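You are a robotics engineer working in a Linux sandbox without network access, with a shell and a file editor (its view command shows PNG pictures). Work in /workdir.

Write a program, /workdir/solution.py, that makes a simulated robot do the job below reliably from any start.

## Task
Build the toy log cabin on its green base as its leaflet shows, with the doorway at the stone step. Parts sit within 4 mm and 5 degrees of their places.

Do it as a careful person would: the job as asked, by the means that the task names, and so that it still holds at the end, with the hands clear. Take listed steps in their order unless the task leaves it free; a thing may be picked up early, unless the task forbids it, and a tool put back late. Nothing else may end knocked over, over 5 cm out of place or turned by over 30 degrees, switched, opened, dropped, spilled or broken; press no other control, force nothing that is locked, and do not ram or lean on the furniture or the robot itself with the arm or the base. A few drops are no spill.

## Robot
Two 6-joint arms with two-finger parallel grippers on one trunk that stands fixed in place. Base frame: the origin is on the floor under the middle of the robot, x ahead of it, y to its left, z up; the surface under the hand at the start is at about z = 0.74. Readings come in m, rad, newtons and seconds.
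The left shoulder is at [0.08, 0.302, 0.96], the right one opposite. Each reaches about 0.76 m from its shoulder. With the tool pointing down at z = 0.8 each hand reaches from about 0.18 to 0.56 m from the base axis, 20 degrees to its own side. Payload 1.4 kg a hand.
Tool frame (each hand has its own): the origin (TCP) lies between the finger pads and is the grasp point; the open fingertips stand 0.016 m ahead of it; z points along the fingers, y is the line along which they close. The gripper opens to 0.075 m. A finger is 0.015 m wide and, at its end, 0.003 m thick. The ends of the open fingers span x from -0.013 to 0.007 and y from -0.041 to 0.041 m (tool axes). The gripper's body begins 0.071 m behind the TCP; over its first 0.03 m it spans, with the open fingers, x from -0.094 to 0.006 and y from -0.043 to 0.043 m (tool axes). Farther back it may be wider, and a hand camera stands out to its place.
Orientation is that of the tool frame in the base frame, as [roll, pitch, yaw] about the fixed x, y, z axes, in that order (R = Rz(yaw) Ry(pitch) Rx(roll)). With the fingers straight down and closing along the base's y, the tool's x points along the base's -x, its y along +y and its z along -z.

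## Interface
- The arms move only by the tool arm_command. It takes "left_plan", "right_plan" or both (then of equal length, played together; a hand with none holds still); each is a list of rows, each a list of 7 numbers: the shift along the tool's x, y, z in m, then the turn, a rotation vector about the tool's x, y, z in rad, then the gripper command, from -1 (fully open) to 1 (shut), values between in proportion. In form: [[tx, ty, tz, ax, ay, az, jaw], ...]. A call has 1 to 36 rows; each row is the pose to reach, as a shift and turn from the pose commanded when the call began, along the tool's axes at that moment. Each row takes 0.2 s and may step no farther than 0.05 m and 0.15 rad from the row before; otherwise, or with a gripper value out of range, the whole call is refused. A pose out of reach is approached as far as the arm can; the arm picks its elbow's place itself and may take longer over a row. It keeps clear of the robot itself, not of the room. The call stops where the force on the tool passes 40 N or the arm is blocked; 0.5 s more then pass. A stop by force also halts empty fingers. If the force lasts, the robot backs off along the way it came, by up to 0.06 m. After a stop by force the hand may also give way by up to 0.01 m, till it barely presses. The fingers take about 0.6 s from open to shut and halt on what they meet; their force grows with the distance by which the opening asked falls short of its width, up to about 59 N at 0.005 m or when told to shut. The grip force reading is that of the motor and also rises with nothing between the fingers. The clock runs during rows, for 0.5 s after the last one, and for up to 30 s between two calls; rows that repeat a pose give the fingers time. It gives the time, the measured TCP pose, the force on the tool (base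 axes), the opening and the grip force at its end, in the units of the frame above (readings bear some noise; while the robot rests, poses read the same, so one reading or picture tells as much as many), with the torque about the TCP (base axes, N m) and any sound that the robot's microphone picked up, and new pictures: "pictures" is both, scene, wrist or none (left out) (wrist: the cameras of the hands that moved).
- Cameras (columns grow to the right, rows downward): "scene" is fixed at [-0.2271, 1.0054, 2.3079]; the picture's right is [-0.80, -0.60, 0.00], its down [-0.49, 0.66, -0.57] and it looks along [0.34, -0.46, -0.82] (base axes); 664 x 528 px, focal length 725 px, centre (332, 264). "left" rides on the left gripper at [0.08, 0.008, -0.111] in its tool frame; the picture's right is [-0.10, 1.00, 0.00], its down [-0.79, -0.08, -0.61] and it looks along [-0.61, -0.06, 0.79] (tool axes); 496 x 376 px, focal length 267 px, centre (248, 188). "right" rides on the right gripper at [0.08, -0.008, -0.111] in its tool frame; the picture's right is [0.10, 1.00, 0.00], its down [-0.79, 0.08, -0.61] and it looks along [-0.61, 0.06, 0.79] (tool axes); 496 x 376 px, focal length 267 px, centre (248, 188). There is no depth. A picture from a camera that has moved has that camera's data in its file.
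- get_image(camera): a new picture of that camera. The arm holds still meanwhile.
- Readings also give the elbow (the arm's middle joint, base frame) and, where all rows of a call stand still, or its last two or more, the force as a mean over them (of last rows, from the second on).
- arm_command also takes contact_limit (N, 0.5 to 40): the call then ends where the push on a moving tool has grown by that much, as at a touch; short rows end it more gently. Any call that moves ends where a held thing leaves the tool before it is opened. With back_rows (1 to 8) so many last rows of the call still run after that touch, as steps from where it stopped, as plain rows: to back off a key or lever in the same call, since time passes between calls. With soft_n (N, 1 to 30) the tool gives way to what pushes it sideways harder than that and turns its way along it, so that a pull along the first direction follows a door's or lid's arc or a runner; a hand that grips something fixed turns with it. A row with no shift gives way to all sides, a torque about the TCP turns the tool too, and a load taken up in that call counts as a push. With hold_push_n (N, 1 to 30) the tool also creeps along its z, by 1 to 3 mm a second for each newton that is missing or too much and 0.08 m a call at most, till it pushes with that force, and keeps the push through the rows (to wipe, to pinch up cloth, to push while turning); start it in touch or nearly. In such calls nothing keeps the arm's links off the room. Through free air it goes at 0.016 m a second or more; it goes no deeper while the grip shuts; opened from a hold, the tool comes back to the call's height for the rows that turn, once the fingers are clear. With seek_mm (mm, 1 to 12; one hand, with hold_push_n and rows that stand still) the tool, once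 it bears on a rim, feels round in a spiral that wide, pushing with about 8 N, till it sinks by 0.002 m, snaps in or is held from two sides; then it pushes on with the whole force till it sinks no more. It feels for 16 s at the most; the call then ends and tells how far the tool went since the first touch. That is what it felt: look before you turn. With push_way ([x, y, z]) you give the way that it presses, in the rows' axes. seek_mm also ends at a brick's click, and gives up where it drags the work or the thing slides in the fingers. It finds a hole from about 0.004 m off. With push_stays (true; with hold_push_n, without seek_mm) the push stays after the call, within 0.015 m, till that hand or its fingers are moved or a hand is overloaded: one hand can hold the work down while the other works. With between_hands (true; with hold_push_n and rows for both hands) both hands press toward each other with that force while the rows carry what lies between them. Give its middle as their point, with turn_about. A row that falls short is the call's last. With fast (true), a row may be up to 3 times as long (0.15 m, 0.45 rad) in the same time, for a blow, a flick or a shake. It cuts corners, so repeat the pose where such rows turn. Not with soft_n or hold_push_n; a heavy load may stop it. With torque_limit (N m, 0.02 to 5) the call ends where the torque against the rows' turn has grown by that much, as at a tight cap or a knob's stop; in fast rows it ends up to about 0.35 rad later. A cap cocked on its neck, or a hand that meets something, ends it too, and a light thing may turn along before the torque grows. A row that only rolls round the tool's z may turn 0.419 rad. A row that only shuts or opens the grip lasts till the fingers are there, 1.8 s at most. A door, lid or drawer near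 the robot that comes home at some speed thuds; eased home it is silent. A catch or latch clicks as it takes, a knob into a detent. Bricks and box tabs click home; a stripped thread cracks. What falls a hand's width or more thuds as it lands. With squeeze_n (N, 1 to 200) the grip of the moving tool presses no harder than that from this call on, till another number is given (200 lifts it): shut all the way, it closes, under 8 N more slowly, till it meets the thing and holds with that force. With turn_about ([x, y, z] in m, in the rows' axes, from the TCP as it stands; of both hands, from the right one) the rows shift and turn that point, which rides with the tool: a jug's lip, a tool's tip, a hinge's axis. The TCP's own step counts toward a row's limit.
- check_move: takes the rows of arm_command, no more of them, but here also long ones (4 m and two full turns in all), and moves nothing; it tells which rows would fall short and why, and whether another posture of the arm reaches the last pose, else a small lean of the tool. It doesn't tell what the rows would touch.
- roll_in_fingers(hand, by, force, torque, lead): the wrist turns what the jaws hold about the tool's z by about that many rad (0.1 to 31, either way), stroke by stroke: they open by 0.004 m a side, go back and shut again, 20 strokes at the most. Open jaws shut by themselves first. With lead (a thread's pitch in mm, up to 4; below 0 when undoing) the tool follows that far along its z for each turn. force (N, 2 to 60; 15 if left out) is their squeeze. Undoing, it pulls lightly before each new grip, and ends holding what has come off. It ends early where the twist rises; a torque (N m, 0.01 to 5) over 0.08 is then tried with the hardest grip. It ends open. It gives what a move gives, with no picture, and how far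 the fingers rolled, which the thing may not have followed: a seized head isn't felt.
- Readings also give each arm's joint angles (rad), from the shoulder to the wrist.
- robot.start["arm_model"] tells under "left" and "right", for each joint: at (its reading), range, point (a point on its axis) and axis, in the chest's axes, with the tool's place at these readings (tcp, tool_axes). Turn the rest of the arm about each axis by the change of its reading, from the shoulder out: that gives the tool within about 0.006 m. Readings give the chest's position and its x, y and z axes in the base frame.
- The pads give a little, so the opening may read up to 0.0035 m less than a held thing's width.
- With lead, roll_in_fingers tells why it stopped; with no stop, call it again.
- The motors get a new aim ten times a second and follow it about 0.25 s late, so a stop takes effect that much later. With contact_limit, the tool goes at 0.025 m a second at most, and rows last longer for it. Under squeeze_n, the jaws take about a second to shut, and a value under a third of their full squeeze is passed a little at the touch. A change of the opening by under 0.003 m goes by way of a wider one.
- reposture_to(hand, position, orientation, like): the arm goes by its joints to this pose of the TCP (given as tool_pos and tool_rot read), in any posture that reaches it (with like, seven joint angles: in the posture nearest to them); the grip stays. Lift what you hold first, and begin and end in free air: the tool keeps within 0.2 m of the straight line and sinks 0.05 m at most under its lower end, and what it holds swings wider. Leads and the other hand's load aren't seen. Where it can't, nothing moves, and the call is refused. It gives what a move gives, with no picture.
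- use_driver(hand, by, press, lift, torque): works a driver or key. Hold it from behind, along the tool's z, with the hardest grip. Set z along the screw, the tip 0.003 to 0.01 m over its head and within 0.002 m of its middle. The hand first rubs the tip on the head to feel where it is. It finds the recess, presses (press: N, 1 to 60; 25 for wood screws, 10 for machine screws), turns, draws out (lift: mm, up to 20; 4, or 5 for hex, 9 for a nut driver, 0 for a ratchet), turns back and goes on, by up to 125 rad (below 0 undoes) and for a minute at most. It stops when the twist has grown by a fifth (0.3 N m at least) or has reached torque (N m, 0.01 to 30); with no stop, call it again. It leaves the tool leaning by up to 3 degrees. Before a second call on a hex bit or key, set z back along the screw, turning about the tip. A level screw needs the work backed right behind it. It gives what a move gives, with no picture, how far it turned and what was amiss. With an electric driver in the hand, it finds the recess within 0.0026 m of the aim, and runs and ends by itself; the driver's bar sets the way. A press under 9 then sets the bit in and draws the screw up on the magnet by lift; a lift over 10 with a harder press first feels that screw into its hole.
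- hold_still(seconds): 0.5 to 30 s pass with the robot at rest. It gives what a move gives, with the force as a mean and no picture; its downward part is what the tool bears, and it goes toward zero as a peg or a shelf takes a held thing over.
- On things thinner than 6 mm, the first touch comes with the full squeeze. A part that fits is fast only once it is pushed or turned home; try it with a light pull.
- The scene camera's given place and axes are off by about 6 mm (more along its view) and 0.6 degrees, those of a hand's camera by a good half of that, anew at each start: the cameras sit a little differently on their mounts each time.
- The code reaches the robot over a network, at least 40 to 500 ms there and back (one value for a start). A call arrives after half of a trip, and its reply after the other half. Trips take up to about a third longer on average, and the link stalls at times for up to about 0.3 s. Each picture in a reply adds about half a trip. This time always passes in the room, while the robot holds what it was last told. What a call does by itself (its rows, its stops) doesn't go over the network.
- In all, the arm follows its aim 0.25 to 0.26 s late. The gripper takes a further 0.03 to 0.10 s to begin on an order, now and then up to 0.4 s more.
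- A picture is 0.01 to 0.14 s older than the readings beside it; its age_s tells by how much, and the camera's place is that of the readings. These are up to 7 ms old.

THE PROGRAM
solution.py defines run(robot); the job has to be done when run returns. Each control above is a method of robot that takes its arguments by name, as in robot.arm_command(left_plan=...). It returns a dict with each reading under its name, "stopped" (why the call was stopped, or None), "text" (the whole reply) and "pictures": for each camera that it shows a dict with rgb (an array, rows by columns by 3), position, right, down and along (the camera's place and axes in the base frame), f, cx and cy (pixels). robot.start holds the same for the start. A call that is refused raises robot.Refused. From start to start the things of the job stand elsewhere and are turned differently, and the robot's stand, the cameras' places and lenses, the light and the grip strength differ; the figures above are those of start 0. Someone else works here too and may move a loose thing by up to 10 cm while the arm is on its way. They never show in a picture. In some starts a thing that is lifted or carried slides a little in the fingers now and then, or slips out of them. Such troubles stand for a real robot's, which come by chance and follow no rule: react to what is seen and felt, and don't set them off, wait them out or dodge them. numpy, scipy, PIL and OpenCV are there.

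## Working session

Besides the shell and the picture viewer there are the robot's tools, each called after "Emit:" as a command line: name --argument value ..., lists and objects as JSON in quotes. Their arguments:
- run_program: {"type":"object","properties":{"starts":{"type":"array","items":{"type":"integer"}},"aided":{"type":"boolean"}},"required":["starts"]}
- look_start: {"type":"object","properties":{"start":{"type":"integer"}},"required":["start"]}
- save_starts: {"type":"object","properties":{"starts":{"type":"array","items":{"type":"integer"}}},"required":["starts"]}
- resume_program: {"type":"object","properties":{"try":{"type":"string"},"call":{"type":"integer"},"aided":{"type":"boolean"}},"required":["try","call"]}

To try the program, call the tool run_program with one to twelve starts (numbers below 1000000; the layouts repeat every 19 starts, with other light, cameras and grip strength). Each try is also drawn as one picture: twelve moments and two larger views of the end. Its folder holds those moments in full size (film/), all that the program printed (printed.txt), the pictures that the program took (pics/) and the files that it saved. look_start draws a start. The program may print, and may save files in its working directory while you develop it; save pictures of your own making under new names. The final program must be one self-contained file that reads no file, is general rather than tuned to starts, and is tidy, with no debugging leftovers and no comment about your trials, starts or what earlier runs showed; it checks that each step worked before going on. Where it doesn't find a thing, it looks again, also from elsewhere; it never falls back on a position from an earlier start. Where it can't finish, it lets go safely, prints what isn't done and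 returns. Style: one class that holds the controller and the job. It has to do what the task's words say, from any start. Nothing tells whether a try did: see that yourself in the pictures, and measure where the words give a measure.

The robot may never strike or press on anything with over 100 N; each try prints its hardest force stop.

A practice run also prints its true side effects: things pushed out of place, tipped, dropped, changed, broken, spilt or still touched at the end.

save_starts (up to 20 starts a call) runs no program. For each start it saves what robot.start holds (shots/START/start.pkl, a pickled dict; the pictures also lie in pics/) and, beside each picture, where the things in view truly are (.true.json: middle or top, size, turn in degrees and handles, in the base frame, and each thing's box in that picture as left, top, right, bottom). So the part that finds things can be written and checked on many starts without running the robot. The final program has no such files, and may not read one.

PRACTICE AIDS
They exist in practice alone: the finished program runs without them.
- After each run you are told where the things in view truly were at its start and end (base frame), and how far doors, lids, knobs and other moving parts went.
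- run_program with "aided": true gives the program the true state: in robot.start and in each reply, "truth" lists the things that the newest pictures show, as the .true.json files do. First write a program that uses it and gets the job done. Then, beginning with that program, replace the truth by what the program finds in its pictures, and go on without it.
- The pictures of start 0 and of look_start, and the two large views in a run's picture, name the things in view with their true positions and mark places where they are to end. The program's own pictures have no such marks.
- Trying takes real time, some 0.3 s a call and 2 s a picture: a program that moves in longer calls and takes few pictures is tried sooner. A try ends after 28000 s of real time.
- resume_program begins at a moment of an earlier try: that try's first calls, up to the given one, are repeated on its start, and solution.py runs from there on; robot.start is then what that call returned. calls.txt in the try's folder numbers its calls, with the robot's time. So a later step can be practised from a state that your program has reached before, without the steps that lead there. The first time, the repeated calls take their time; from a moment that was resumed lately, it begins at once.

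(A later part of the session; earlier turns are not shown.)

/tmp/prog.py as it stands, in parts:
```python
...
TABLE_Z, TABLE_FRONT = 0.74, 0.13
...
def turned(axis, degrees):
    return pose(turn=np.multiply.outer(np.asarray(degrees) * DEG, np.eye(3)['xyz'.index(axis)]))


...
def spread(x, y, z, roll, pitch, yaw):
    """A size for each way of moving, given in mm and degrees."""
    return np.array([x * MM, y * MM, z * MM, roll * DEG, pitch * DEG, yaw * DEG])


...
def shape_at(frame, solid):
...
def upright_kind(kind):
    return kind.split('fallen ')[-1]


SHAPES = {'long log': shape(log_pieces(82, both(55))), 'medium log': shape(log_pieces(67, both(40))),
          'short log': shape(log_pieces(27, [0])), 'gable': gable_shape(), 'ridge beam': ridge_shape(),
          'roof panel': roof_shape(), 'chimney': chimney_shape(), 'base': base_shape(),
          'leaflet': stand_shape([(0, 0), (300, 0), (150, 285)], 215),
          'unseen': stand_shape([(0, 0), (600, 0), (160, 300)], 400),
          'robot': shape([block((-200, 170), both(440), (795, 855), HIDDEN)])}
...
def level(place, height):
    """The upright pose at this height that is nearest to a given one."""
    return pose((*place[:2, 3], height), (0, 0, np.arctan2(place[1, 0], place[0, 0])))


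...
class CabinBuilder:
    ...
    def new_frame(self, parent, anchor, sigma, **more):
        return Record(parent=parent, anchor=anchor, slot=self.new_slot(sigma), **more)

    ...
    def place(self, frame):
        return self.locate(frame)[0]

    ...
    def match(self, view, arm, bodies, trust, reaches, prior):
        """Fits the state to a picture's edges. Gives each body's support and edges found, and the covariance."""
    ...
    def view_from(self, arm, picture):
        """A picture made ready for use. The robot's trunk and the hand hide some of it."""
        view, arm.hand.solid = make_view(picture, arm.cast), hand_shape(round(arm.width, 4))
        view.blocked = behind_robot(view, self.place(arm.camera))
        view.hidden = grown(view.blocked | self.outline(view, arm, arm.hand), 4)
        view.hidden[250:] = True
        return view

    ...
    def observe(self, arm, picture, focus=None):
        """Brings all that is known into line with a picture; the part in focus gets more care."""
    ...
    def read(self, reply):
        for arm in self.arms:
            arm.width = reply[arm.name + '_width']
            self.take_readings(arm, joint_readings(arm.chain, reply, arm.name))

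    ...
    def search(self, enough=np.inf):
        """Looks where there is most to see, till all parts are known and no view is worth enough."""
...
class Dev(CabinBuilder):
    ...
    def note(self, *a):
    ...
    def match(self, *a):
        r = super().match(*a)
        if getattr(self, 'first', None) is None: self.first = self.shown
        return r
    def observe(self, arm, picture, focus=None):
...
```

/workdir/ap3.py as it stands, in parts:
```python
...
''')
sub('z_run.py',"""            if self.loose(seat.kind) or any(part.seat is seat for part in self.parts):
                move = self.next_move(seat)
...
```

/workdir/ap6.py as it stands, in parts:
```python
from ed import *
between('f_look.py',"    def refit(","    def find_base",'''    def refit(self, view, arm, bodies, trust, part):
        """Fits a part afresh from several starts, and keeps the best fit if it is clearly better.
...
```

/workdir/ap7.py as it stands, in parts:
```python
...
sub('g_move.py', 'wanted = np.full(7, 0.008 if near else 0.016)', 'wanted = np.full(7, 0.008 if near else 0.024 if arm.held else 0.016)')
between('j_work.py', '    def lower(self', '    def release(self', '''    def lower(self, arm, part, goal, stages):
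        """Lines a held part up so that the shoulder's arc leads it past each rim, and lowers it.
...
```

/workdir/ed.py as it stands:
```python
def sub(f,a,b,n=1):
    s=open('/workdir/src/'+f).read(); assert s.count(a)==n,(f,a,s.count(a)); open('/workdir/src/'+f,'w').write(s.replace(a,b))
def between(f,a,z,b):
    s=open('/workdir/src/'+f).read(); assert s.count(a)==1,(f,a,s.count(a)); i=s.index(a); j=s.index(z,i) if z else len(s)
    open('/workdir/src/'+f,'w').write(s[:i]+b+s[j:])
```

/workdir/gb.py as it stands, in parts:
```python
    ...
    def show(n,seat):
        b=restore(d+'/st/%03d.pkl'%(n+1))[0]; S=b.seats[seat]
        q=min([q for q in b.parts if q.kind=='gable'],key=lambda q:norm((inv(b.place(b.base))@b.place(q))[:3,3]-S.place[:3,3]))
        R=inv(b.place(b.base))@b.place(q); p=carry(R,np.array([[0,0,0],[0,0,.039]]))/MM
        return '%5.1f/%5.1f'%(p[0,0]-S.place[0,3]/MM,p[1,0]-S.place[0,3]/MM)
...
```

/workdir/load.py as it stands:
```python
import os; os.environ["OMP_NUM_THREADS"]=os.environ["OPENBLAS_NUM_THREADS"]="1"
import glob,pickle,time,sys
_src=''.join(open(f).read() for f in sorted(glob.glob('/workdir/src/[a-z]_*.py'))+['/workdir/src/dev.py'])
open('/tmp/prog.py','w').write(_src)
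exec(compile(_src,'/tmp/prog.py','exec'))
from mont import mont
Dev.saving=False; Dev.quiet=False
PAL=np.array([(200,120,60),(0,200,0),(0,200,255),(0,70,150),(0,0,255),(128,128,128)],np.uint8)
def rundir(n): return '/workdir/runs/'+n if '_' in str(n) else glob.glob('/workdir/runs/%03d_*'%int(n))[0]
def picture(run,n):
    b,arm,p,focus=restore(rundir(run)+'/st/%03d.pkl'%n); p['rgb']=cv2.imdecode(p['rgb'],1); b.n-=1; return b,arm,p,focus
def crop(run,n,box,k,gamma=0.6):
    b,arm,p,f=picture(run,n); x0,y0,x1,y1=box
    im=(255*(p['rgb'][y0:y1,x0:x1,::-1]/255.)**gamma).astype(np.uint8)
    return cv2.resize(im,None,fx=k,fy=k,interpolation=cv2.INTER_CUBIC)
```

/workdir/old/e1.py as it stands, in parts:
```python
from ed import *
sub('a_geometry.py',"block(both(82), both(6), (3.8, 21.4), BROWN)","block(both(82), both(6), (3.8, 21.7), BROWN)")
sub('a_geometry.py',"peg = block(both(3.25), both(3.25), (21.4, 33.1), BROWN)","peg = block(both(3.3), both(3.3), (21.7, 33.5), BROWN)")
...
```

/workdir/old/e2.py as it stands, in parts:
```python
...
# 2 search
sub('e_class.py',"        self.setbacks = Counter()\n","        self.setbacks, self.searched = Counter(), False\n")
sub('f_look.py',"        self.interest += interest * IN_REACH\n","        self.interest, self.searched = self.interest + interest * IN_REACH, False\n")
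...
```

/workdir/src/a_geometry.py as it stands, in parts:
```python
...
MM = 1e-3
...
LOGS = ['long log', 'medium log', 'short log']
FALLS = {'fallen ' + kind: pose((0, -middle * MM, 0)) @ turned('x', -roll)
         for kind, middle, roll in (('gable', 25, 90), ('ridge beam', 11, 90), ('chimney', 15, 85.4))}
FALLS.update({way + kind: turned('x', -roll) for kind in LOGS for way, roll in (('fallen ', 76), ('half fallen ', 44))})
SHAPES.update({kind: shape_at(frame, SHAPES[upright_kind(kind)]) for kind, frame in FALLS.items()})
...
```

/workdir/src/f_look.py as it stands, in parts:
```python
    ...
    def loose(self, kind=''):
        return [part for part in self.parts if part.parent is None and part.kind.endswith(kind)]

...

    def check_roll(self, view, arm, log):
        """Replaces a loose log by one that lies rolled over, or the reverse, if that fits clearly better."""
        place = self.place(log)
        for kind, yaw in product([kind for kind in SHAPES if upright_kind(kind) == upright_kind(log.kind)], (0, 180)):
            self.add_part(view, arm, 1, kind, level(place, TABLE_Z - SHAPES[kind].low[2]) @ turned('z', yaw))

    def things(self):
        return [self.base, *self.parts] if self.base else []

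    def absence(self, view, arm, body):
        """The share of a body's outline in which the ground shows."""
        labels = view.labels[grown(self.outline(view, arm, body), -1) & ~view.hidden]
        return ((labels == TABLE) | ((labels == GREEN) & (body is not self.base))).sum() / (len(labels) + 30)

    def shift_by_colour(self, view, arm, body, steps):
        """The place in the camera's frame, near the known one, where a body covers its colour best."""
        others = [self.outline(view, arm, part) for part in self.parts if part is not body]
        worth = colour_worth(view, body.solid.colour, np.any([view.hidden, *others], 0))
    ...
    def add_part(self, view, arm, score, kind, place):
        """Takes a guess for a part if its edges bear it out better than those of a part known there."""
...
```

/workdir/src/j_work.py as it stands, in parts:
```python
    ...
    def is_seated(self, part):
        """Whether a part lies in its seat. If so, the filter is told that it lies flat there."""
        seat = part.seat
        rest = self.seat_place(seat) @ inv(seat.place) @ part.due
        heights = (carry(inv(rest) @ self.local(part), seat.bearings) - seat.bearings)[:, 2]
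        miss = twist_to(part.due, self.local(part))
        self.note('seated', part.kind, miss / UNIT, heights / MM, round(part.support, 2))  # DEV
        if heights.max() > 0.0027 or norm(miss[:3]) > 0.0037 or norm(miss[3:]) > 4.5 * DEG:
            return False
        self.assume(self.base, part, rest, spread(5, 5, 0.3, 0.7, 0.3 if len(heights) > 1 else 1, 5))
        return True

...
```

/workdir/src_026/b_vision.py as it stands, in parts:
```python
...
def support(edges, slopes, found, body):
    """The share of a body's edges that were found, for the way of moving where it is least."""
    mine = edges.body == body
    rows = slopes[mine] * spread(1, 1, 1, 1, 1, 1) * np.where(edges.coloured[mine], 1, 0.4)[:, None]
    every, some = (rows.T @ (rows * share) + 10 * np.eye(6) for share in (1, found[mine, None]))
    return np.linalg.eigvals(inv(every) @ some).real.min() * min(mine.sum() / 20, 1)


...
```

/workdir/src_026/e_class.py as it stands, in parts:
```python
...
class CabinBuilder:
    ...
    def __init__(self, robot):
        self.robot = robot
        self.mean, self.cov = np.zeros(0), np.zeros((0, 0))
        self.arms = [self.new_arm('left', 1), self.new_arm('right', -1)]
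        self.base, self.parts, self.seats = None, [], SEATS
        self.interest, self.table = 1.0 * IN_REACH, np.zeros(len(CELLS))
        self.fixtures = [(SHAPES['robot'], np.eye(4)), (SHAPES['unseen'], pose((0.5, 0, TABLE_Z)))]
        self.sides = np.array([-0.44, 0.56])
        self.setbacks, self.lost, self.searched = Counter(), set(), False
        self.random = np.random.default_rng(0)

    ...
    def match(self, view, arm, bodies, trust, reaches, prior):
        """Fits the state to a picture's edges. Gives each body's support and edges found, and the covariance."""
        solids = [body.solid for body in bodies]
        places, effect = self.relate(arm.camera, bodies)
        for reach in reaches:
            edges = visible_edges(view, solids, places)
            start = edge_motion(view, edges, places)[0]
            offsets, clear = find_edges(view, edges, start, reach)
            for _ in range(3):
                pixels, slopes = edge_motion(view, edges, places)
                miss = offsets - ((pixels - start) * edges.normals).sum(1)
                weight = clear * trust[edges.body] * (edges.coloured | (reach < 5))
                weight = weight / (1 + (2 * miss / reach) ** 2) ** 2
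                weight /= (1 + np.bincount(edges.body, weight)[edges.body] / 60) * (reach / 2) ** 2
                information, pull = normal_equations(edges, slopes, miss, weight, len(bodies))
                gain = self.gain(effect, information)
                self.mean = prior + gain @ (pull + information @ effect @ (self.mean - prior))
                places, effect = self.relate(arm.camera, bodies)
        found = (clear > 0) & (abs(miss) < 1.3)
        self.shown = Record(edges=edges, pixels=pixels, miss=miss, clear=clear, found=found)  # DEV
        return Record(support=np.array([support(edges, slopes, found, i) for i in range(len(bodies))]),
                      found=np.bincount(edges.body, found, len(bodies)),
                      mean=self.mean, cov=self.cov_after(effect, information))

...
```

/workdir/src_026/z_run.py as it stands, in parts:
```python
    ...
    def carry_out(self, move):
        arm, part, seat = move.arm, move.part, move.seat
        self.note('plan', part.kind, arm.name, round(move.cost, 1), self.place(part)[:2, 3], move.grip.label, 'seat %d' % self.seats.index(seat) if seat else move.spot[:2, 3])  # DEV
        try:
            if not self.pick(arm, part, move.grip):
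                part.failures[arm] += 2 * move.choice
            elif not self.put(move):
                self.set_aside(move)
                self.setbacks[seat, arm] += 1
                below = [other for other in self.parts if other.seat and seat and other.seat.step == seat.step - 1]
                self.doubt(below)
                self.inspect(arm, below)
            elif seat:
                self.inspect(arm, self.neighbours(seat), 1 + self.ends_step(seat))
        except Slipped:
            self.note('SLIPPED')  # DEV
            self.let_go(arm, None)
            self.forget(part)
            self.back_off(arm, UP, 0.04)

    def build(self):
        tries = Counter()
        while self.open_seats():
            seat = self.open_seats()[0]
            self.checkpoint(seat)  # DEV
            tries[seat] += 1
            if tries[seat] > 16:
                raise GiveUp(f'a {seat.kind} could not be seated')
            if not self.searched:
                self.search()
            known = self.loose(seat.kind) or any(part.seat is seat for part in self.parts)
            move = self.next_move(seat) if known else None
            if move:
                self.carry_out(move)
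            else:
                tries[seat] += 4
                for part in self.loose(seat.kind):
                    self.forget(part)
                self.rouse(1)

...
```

View /workdir/v/a.png

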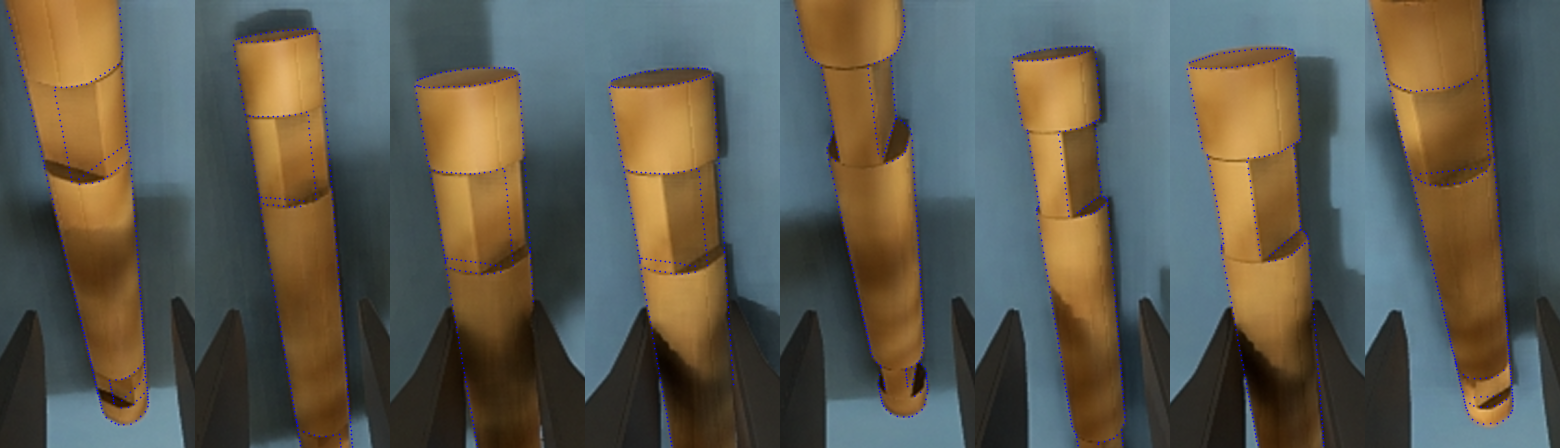

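```bash
cd /workdir; grep -n "def support" -A14 src/b_vision.py; grep -n "def find_edges" -A32 src/b_vision.py; cat > t.py <<'EOF'
from load import *
for run,n in [('027_start82',n) for n in (117,118,125,126,133,156)]+[('026_start82',n) for n in (105,113,137)]:
    b,arm,p,f=picture(run,n); b.quiet=True; b.lost=set(); b.observe(arm,p,f)
    view=b.view_from(arm,p); place=b.place(f); out=[]
    for roll in (-76,-60,-44,-30,-15,0,15,30,44,60,76):
        mean,cov=b.mean,b.cov
        solid=shape_at(turned('x',-roll),SHAPES[upright_kind(f.kind)])
        part=b.new_frame(None,level(place,TABLE_Z-solid.low[2]) if f.parent is None else place,spread(3,3,0.2,5,0.2,3),solid=solid)
        fit=b.match(view,arm,[arm.hand,part],np.arange(2),(5,3,2),b.mean); s=b.shown; m=s.edges.body==1
        out.append('%d:%.2f/%.2f'%(roll,fit.support[1],s.found[m].mean())); b.mean,b.cov=mean,cov
    print(n,' '.join(out))
EOF
python3 t.py
```

```text
275:def support(edges, slopes, found, body):
276-    """The share of a body's edges that were found, for the way of moving where it is least."""
277-    mine = edges.body == body
278-    rows = slopes[mine] * spread(1, 1, 1, 1, 1, 1) * np.where(edges.coloured[mine], 1, 0.4)[:, None]
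279-    every, some = (rows.T @ (rows * share) + 10 * np.eye(6) for share in (1, found[mine, None]))
280-    return np.linalg.eigvals(inv(every) @ some).real.min() * min(mine.sum() / 20, 1)
281-
282-
283-def is_gone(absence, backing):
284-    """Whether so much ground shows in a body's outline, and so few of its edges, that it isn't there."""
285-    return (absence > 0.2 + 0.3 * backing) & (backing < 0.7)
286-
287-
288-def normal_equations(edges, slopes, miss, weight, count):
289-    """Least squares for the twists of all bodies. Blur may make each outline a little fat or thin."""
169:def find_edges(view, edges, pixels, reach):
170-    """How far along its normal each edge lies from the given pixel, and how clear it is (0 to 1)."""
171-    steps = np.arange(-reach - 3, reach + 3.1, 0.5)
172-    lines = pixels[:, None] + steps[:, None] * edges.normals[:, None]
173-    along = edges.normals[:, None, ::-1] * [1, -1]
174-    profile = sum(sample(view.rgb, lines + side * along) for side in (-1, 0, 1)) / 3
175-    tones = tone(profile)
176-    change = tones[:, 4:] - tones[:, :-4]
177-    rise = np.where(edges.coloured[:, None], (change * edges.filter[:, None]).sum(-1),
178-                    1.5 * abs(change[..., 2]))
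179-    rise, left, right, offsets = rise[:, 4:-4], rise[:, 3:-5], rise[:, 5:-3], steps[6:-6]
180-    rise = np.where((rise >= right) & (rise > left), rise, 0)
181-    best = (np.minimum(rise, 0.6) * np.exp(-(offsets / reach) ** 2)).argmax(1)
182-    row = np.arange(len(best))
183-
184-    # The edge lies where the colour is an even mix of the colours on its two sides.
185-    window = profile[row[:, None], best[:, None] + 6 + np.arange(-4, 5)]
186-    mix = (window[:, :1] + window[:, -1:]) / 2
187-    level = np.where(edges.coloured[:, None], ((tone(window) - tone(mix)) * edges.filter[:, None]).sum(-1),
188-                     ((window - mix) * (window[:, -1:] - mix)).sum(-1))
189-    crosses = (level[:, :-1] <= 0) & (level[:, 1:] > 0)
190-    k = np.where(crosses, abs(np.arange(8) - 3.5), 9).argmin(1)
191-    share = level[row, k] / np.minimum(level[row, k] - level[row, k + 1], -1e-9)
192-    clear = np.clip((rise[row, best] - 0.12) / 0.25, 0, 1) * crosses.any(1)
193-    return np.where(clear > 0, offsets[best] + (k - 4 + share) / 2, 0), clear
194-
195-
196-def edge_motion(view, edges, places):
197-    """The pixel of each edge point, and how a twist of its body moves it along its normal."""
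198-    frames = places[edges.body]
199-    seen = carry(frames, edges.points[:, None])[:, 0]
200-    slope = np.c_[edges.normals, -(edges.normals * seen[:, :2]).sum(1) / seen[:, 2]] * view.focal / seen[:, 2:]
201-    slope = (slope[:, None] @ frames[:, :3, :3])[:, 0]
117 -76:0.24/0.63 -60:0.46/0.59 -44:0.94/0.99 -30:0.93/0.93 -15:0.86/0.87 0:0.69/0.87 15:0.63/0.85 30:0.75/0.84 44:0.82/0.85 60:0.61/0.70 76:0.34/0.67
118 -76:0.32/0.54 -60:0.64/0.72 -44:0.96/0.97 -30:0.96/0.96 -15:0.94/0.87 0:0.92/0.89 15:0.91/0.92 30:0.93/0.89 44:0.91/0.87 60:0.81/0.82 76:0.75/0.78
125 -76:0.71/0.75 -60:0.46/0.72 -44:0.51/0.71 -30:0.39/0.60 -15:0.57/0.70 0:0.52/0.68 15:0.52/0.68 30:0.51/0.74 44:0.49/0.65 60:0.59/0.72 76:0.96/0.95
126 -76:0.68/0.74 -60:0.67/0.72 -44:0.79/0.85 -30:0.77/0.80 -15:0.76/0.76 0:0.71/0.78 15:0.71/0.79 30:0.69/0.81 44:0.77/0.75 60:0.66/0.76 76:0.96/0.97
133 -76:0.30/0.65 -60:0.69/0.74 -44:0.90/0.97 -30:0.91/0.97 -15:0.87/0.89 0:0.70/0.85 15:0.82/0.84 30:0.76/0.79 44:0.66/0.78 60:0.44/0.57 76:0.22/0.66
156 -76:0.25/0.34 -60:0.25/0.42 -44:0.36/0.54 -30:0.53/0.70 -15:0.55/0.71 0:0.46/0.66 15:0.72/0.70 30:0.68/0.66 44:0.48/0.52 60:0.23/0.38 76:0.24/0.34
105 -76:0.46/0.66 -60:0.50/0.72 -44:0.71/0.81 -30:0.67/0.82 -15:0.77/0.85 0:0.94/0.97 15:0.78/0.82 30:0.65/0.73 44:0.48/0.72 60:0.57/0.69 76:0.50/0.67
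113 -76:0.21/0.63 -60:0.42/0.67 -44:0.51/0.68 -30:0.79/0.85 -15:0.83/0.87 0:0.94/0.99 15:0.87/0.95 30:0.76/0.86 44:0.77/0.80 60:0.68/0.73 76:0.36/0.65
137 -76:0.58/0.69 -60:0.80/0.93 -44:0.92/0.89 -30:0.76/0.78 -15:0.75/0.77 0:0.74/0.86 15:0.75/0.81 30:0.75/0.79 44:0.73/0.76 60:0.64/0.74 76:0.47/0.71
```

```bash
cd /workdir; cat > t.py <<'EOF'
from ed import *
between('f_look.py','    def check_roll(','    def things(','''    def check_roll(self, view, arm, log):
        """Replaces a loose log by one that lies rolled otherwise, if clearly more of that one's edges show."""
        mean, cov, guesses = self.mean, self.cov, []
        for kind, yaw in product([kind for kind in SHAPES if upright_kind(kind) == upright_kind(log.kind)], (0, 180)):
            place = level(self.place(log), TABLE_Z - SHAPES[kind].low[2]) @ turned('z', yaw)
            guess = self.new_frame(None, place, spread(3, 3, 0.2, 5, 0.2, 3), solid=SHAPES[kind])
            fit = self.match(view, arm, [arm.hand, guess], np.arange(2), (5, 3, 2), self.mean)
            known = kind == log.kind and not yaw
            guesses.append((fit.found[1] / max(fit.sought[1], 1) + 0.06 * known, known, kind, self.place(guess)))
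            self.mean, self.cov = mean, cov
        share, known, kind, place = max(guesses, key=lambda guess: guess[0])
        self.note('roll', [round(float(guess[0]), 2) for guess in guesses])  # DEV
        if share > 0.85 and not known:
            log.support = min(log.support, 0.6)
            self.add_part(view, arm, share, kind, place)

''')
sub('e_class.py','''                      found=np.bincount(edges.body, found, len(bodies)),
                      mean=''','''                      sought=np.bincount(edges.body, None, len(bodies)),
                      found=np.bincount(edges.body, found, len(bodies)),
                      mean=''')
sub('e_class.py',"Gives each body's support and edges found, and the covariance.","Gives each body's support and counts of edges, and the covariance.")
sub('a_geometry.py',"('half fallen ', 44)","('half fallen ', 42)")
sub('z_run.py','''                self.setbacks[seat, arm] += 1
''','''                self.setbacks[seat, arm] += 1
                self.lost.add(upright_kind(part.kind))
''')
# threshold by tries
sub('z_run.py','''        tries = Counter()
''','')
sub('z_run.py','''            tries[seat] += 1
            if tries[seat] > 16:''','''            self.tries[seat] += 1
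            if self.tries[seat] > 16:''')
sub('z_run.py','''                tries[seat] += 4''','''                self.tries[seat] += 4''')
sub('e_class.py','''        self.setbacks, self.lost, self.searched = Counter(), set(), False''','''        self.tries, self.setbacks, self.lost, self.searched = Counter(), Counter(), set(), False''')
sub('j_work.py','''        if heights.max() > 0.0027 or norm(miss[:3]) > 0.0037 or''','''        leeway = min(3 + self.tries[seat] / 4, 3.75) * MM
        if heights.max() > 0.0027 or norm(miss[:3]) > leeway or''')
sub('j_work.py','''"""Whether a part lies in its seat. If so,''','''"""Whether a part lies in its seat; a first try is judged hardest. If so,''')
EOF
python3 t.py; cat ed.py; grep -n "Whether a part lies" src/j_work.py
cat > rl.py <<'EOF'
from load import *
import re
def test(run,n):
    b,arm,p,f=picture(run,n); b.quiet=True; b.lines=[]; b.lost|=set(LOGS)
    if f not in b.loose('log'): return
    k=f.kind; y=b.place(f)[:2,0]; b.observe(arm,p,f); s=[l.split('roll')[1] for l in b.lines if ' roll ' in l]
    print(run[-2:],n,k,round(f.support,2),s,'' if f in b.parts and y@b.place(f)[:2,0]>0 else 'CHANGED',[q.kind for q in b.parts if q.kind in FALLS])
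for run in sys.argv[1:]:
    L=open(rundir(run)+'/log.txt').read().split('\n')
    ps=[int(re.match(r'c\d+ p(\d+)',l)[1]) for l in L if ' gripped ' in l and ('of 21' in l or 'of 54' in l)]
    for n in ps: test(run,n)
EOF
(python3 rl.py 027_start82 026_start82 026_start72 026_start73 026_start74 026_start75 > /tmp/a.txt &  python3 rl.py 026_start76 026_start77 026_start78 026_start79 026_start80 026_start81 026_start83 > /tmp/b.txt; wait); cat /tmp/a.txt /tmp/b.txt | wc -l; grep -h "^82" /tmp/a.txt; grep -h CHANGED /tmp/a.txt /tmp/b.txt | grep -v "^82"
```

```text
def sub(f,a,b,n=1):
    s=open('/workdir/src/'+f).read(); assert s.count(a)==n,(f,a,s.count(a)); open('/workdir/src/'+f,'w').write(s.replace(a,b))
def between(f,a,z,b):
    s=open('/workdir/src/'+f).read(); assert s.count(a)==1,(f,a,s.count(a)); i=s.index(a); j=s.index(z,i) if z else len(s)
    open('/workdir/src/'+f,'w').write(s[:i]+b+s[j:])
186:        """Whether a part lies in its seat; a first try is judged hardest. If so, the filter is told that it lies flat there."""
164
82 118 half fallen long log 0.97 [' [0.9, 0.89, 0.78, 0.52, 0.91, 0.97]'] CHANGED ['half fallen long log']
82 126 fallen long log 0.93 [' [0.78, 0.78, 1.03, 0.75, 0.73, 0.85]']  ['fallen long log']
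82 133 long log 0.6 [' [0.91, 0.85, 0.66, 0.67, 0.78, 0.97]'] CHANGED ['half fallen long log']
82 25 short log 0.93 [' [0.99, 0.92, 0.69, 0.63, 0.79, 0.8]']  []
82 32 short log 0.98 [' [1.02, 0.99, 0.88, 0.75, 0.98, 0.63]']  []
82 39 long log 0.89 [' [1.03, 0.97, 0.62, 0.62, 0.82, 0.84]']  []
82 48 medium log 0.93 [' [1.04, 0.97, 0.63, 0.62, 0.83, 0.82]']  []
82 56 medium log 0.88 [' [1.01, 0.96, 0.55, 0.55, 0.81, 0.8]']  []
82 63 short log 0.96 [' [1.04, 0.98, 0.68, 0.67, 0.85, 0.78]']  []
82 71 short log 0.99 [' [1.03, 0.97, 0.8, 0.86, 0.82, 0.65]']  []
82 79 long log 0.77 [' [1.01, 0.94, 0.63, 0.64, 0.79, 0.79]']  []
82 88 medium log 0.89 [' [1.02, 0.96, 0.64, 0.64, 0.83, 0.82]']  []
82 95 medium log 0.95 [' [1.02, 0.96, 0.56, 0.58, 0.79, 0.8]']  []
82 105 long log 0.96 [' [1.03, 0.96, 0.67, 0.67, 0.72, 0.81]']  []
82 113 long log 0.92 [' [1.05, 0.99, 0.65, 0.62, 0.8, 0.74]']  []
82 117 long log 0.6 [' [0.93, 0.88, 0.66, 0.65, 0.85, 0.99]'] CHANGED ['half fallen long log']
82 137 long log 0.76 [' [0.92, 0.88, 0.71, 0.68, 0.75, 0.89]']  []
82 156 long log 0.57 [' [0.79, 0.74, 0.8, 0.7, 0.76, 0.9]'] CHANGED ['half fallen long log']
82 177 long log 0.73 [' [0.86, 0.81, 0.82, 0.71, 0.76, 0.85]']  []
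82 196 long log 0.81 [' [0.98, 0.9, 0.75, 0.68, 0.75, 0.9]']  []
82 221 long log 0.6 [' [0.87, 0.81, 0.85, 0.72, 0.78, 0.88]'] CHANGED ['half fallen long log']
82 245 long log 0.8 [' [0.93, 0.88, 0.71, 0.71, 0.78, 0.87]']  []
82 268 long log 0.68 [' [0.78, 0.73, 0.8, 0.7, 0.75, 0.84]']  []
82 290 long log 0.85 [' [0.97, 0.9, 0.71, 0.69, 0.78, 0.92]']  []
82 330 long log 0.8 [' [0.99, 0.93, 0.66, 0.66, 0.75, 0.8]']  []
82 356 long log 0.99 [' [1.06, 1.0, 0.69, 0.69, 0.82, 0.79]']  []
82 393 long log 0.6 [' [0.81, 0.73, 0.72, 0.96, 0.75, 0.67]'] CHANGED ['fallen long log']
82 415 long log 0.6 [' [0.85, 0.8, 0.77, 0.97, 0.68, 0.69]'] CHANGED ['fallen long log']
82 437 long log 0.6 [' [0.8, 0.73, 0.73, 0.94, 0.74, 0.67]'] CHANGED ['fallen long log']
82 458 long log 0.6 [' [0.87, 0.8, 0.8, 0.98, 0.72, 0.68]'] CHANGED ['fallen long log']
```

```bash
cd /workdir; python3 - <<'EOF'
import re
v=[]
for f in ('/tmp/a.txt','/tmp/b.txt'):
    for l in open(f):
        if l.startswith('82'): continue
        s=eval(re.search(r"' (\[.*?\])'",l)[1]); v.append((round(s[0]-.06-max(s[2:]),2),l.strip()))
for x in sorted(v)[:12]: print(x)
EOF
```

```text
(-0.04, "73 38 short log 0.99 [' [1.01, 0.94, 0.87, 0.74, 0.99, 0.61]']  []")
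(-0.04, "79 82 short log 0.88 [' [0.97, 0.92, 0.88, 0.77, 0.95, 0.57]']  []")
(-0.04, "80 25 short log 0.97 [' [0.97, 0.92, 0.87, 0.73, 0.95, 0.58]']  []")
(-0.03, "76 16 short log 0.97 [' [1.02, 0.97, 0.87, 0.61, 0.99, 0.62]']  []")
(-0.03, "77 73 short log 0.98 [' [1.02, 0.97, 0.85, 0.56, 0.99, 0.63]']  []")
(-0.01, "73 75 short log 0.95 [' [1.03, 0.97, 0.82, 0.76, 0.98, 0.61]']  []")
(-0.01, "74 61 short log 1.0 [' [1.05, 0.99, 0.87, 0.62, 1.0, 0.72]']  []")
(-0.01, "76 53 short log 0.99 [' [1.05, 0.99, 0.88, 0.63, 1.0, 0.65]']  []")
(-0.01, "79 34 short log 0.98 [' [1.01, 0.96, 0.84, 0.74, 0.96, 0.64]']  []")
(0.0, "81 20 short log 0.99 [' [1.05, 0.99, 0.88, 0.64, 0.99, 0.61]']  []")
(0.0, "83 11 short log 0.95 [' [1.01, 0.94, 0.83, 0.6, 0.95, 0.58]']  []")
(0.01, "81 57 short log 0.99 [' [1.05, 0.99, 0.64, 0.85, 0.62, 0.98]']  []")
```

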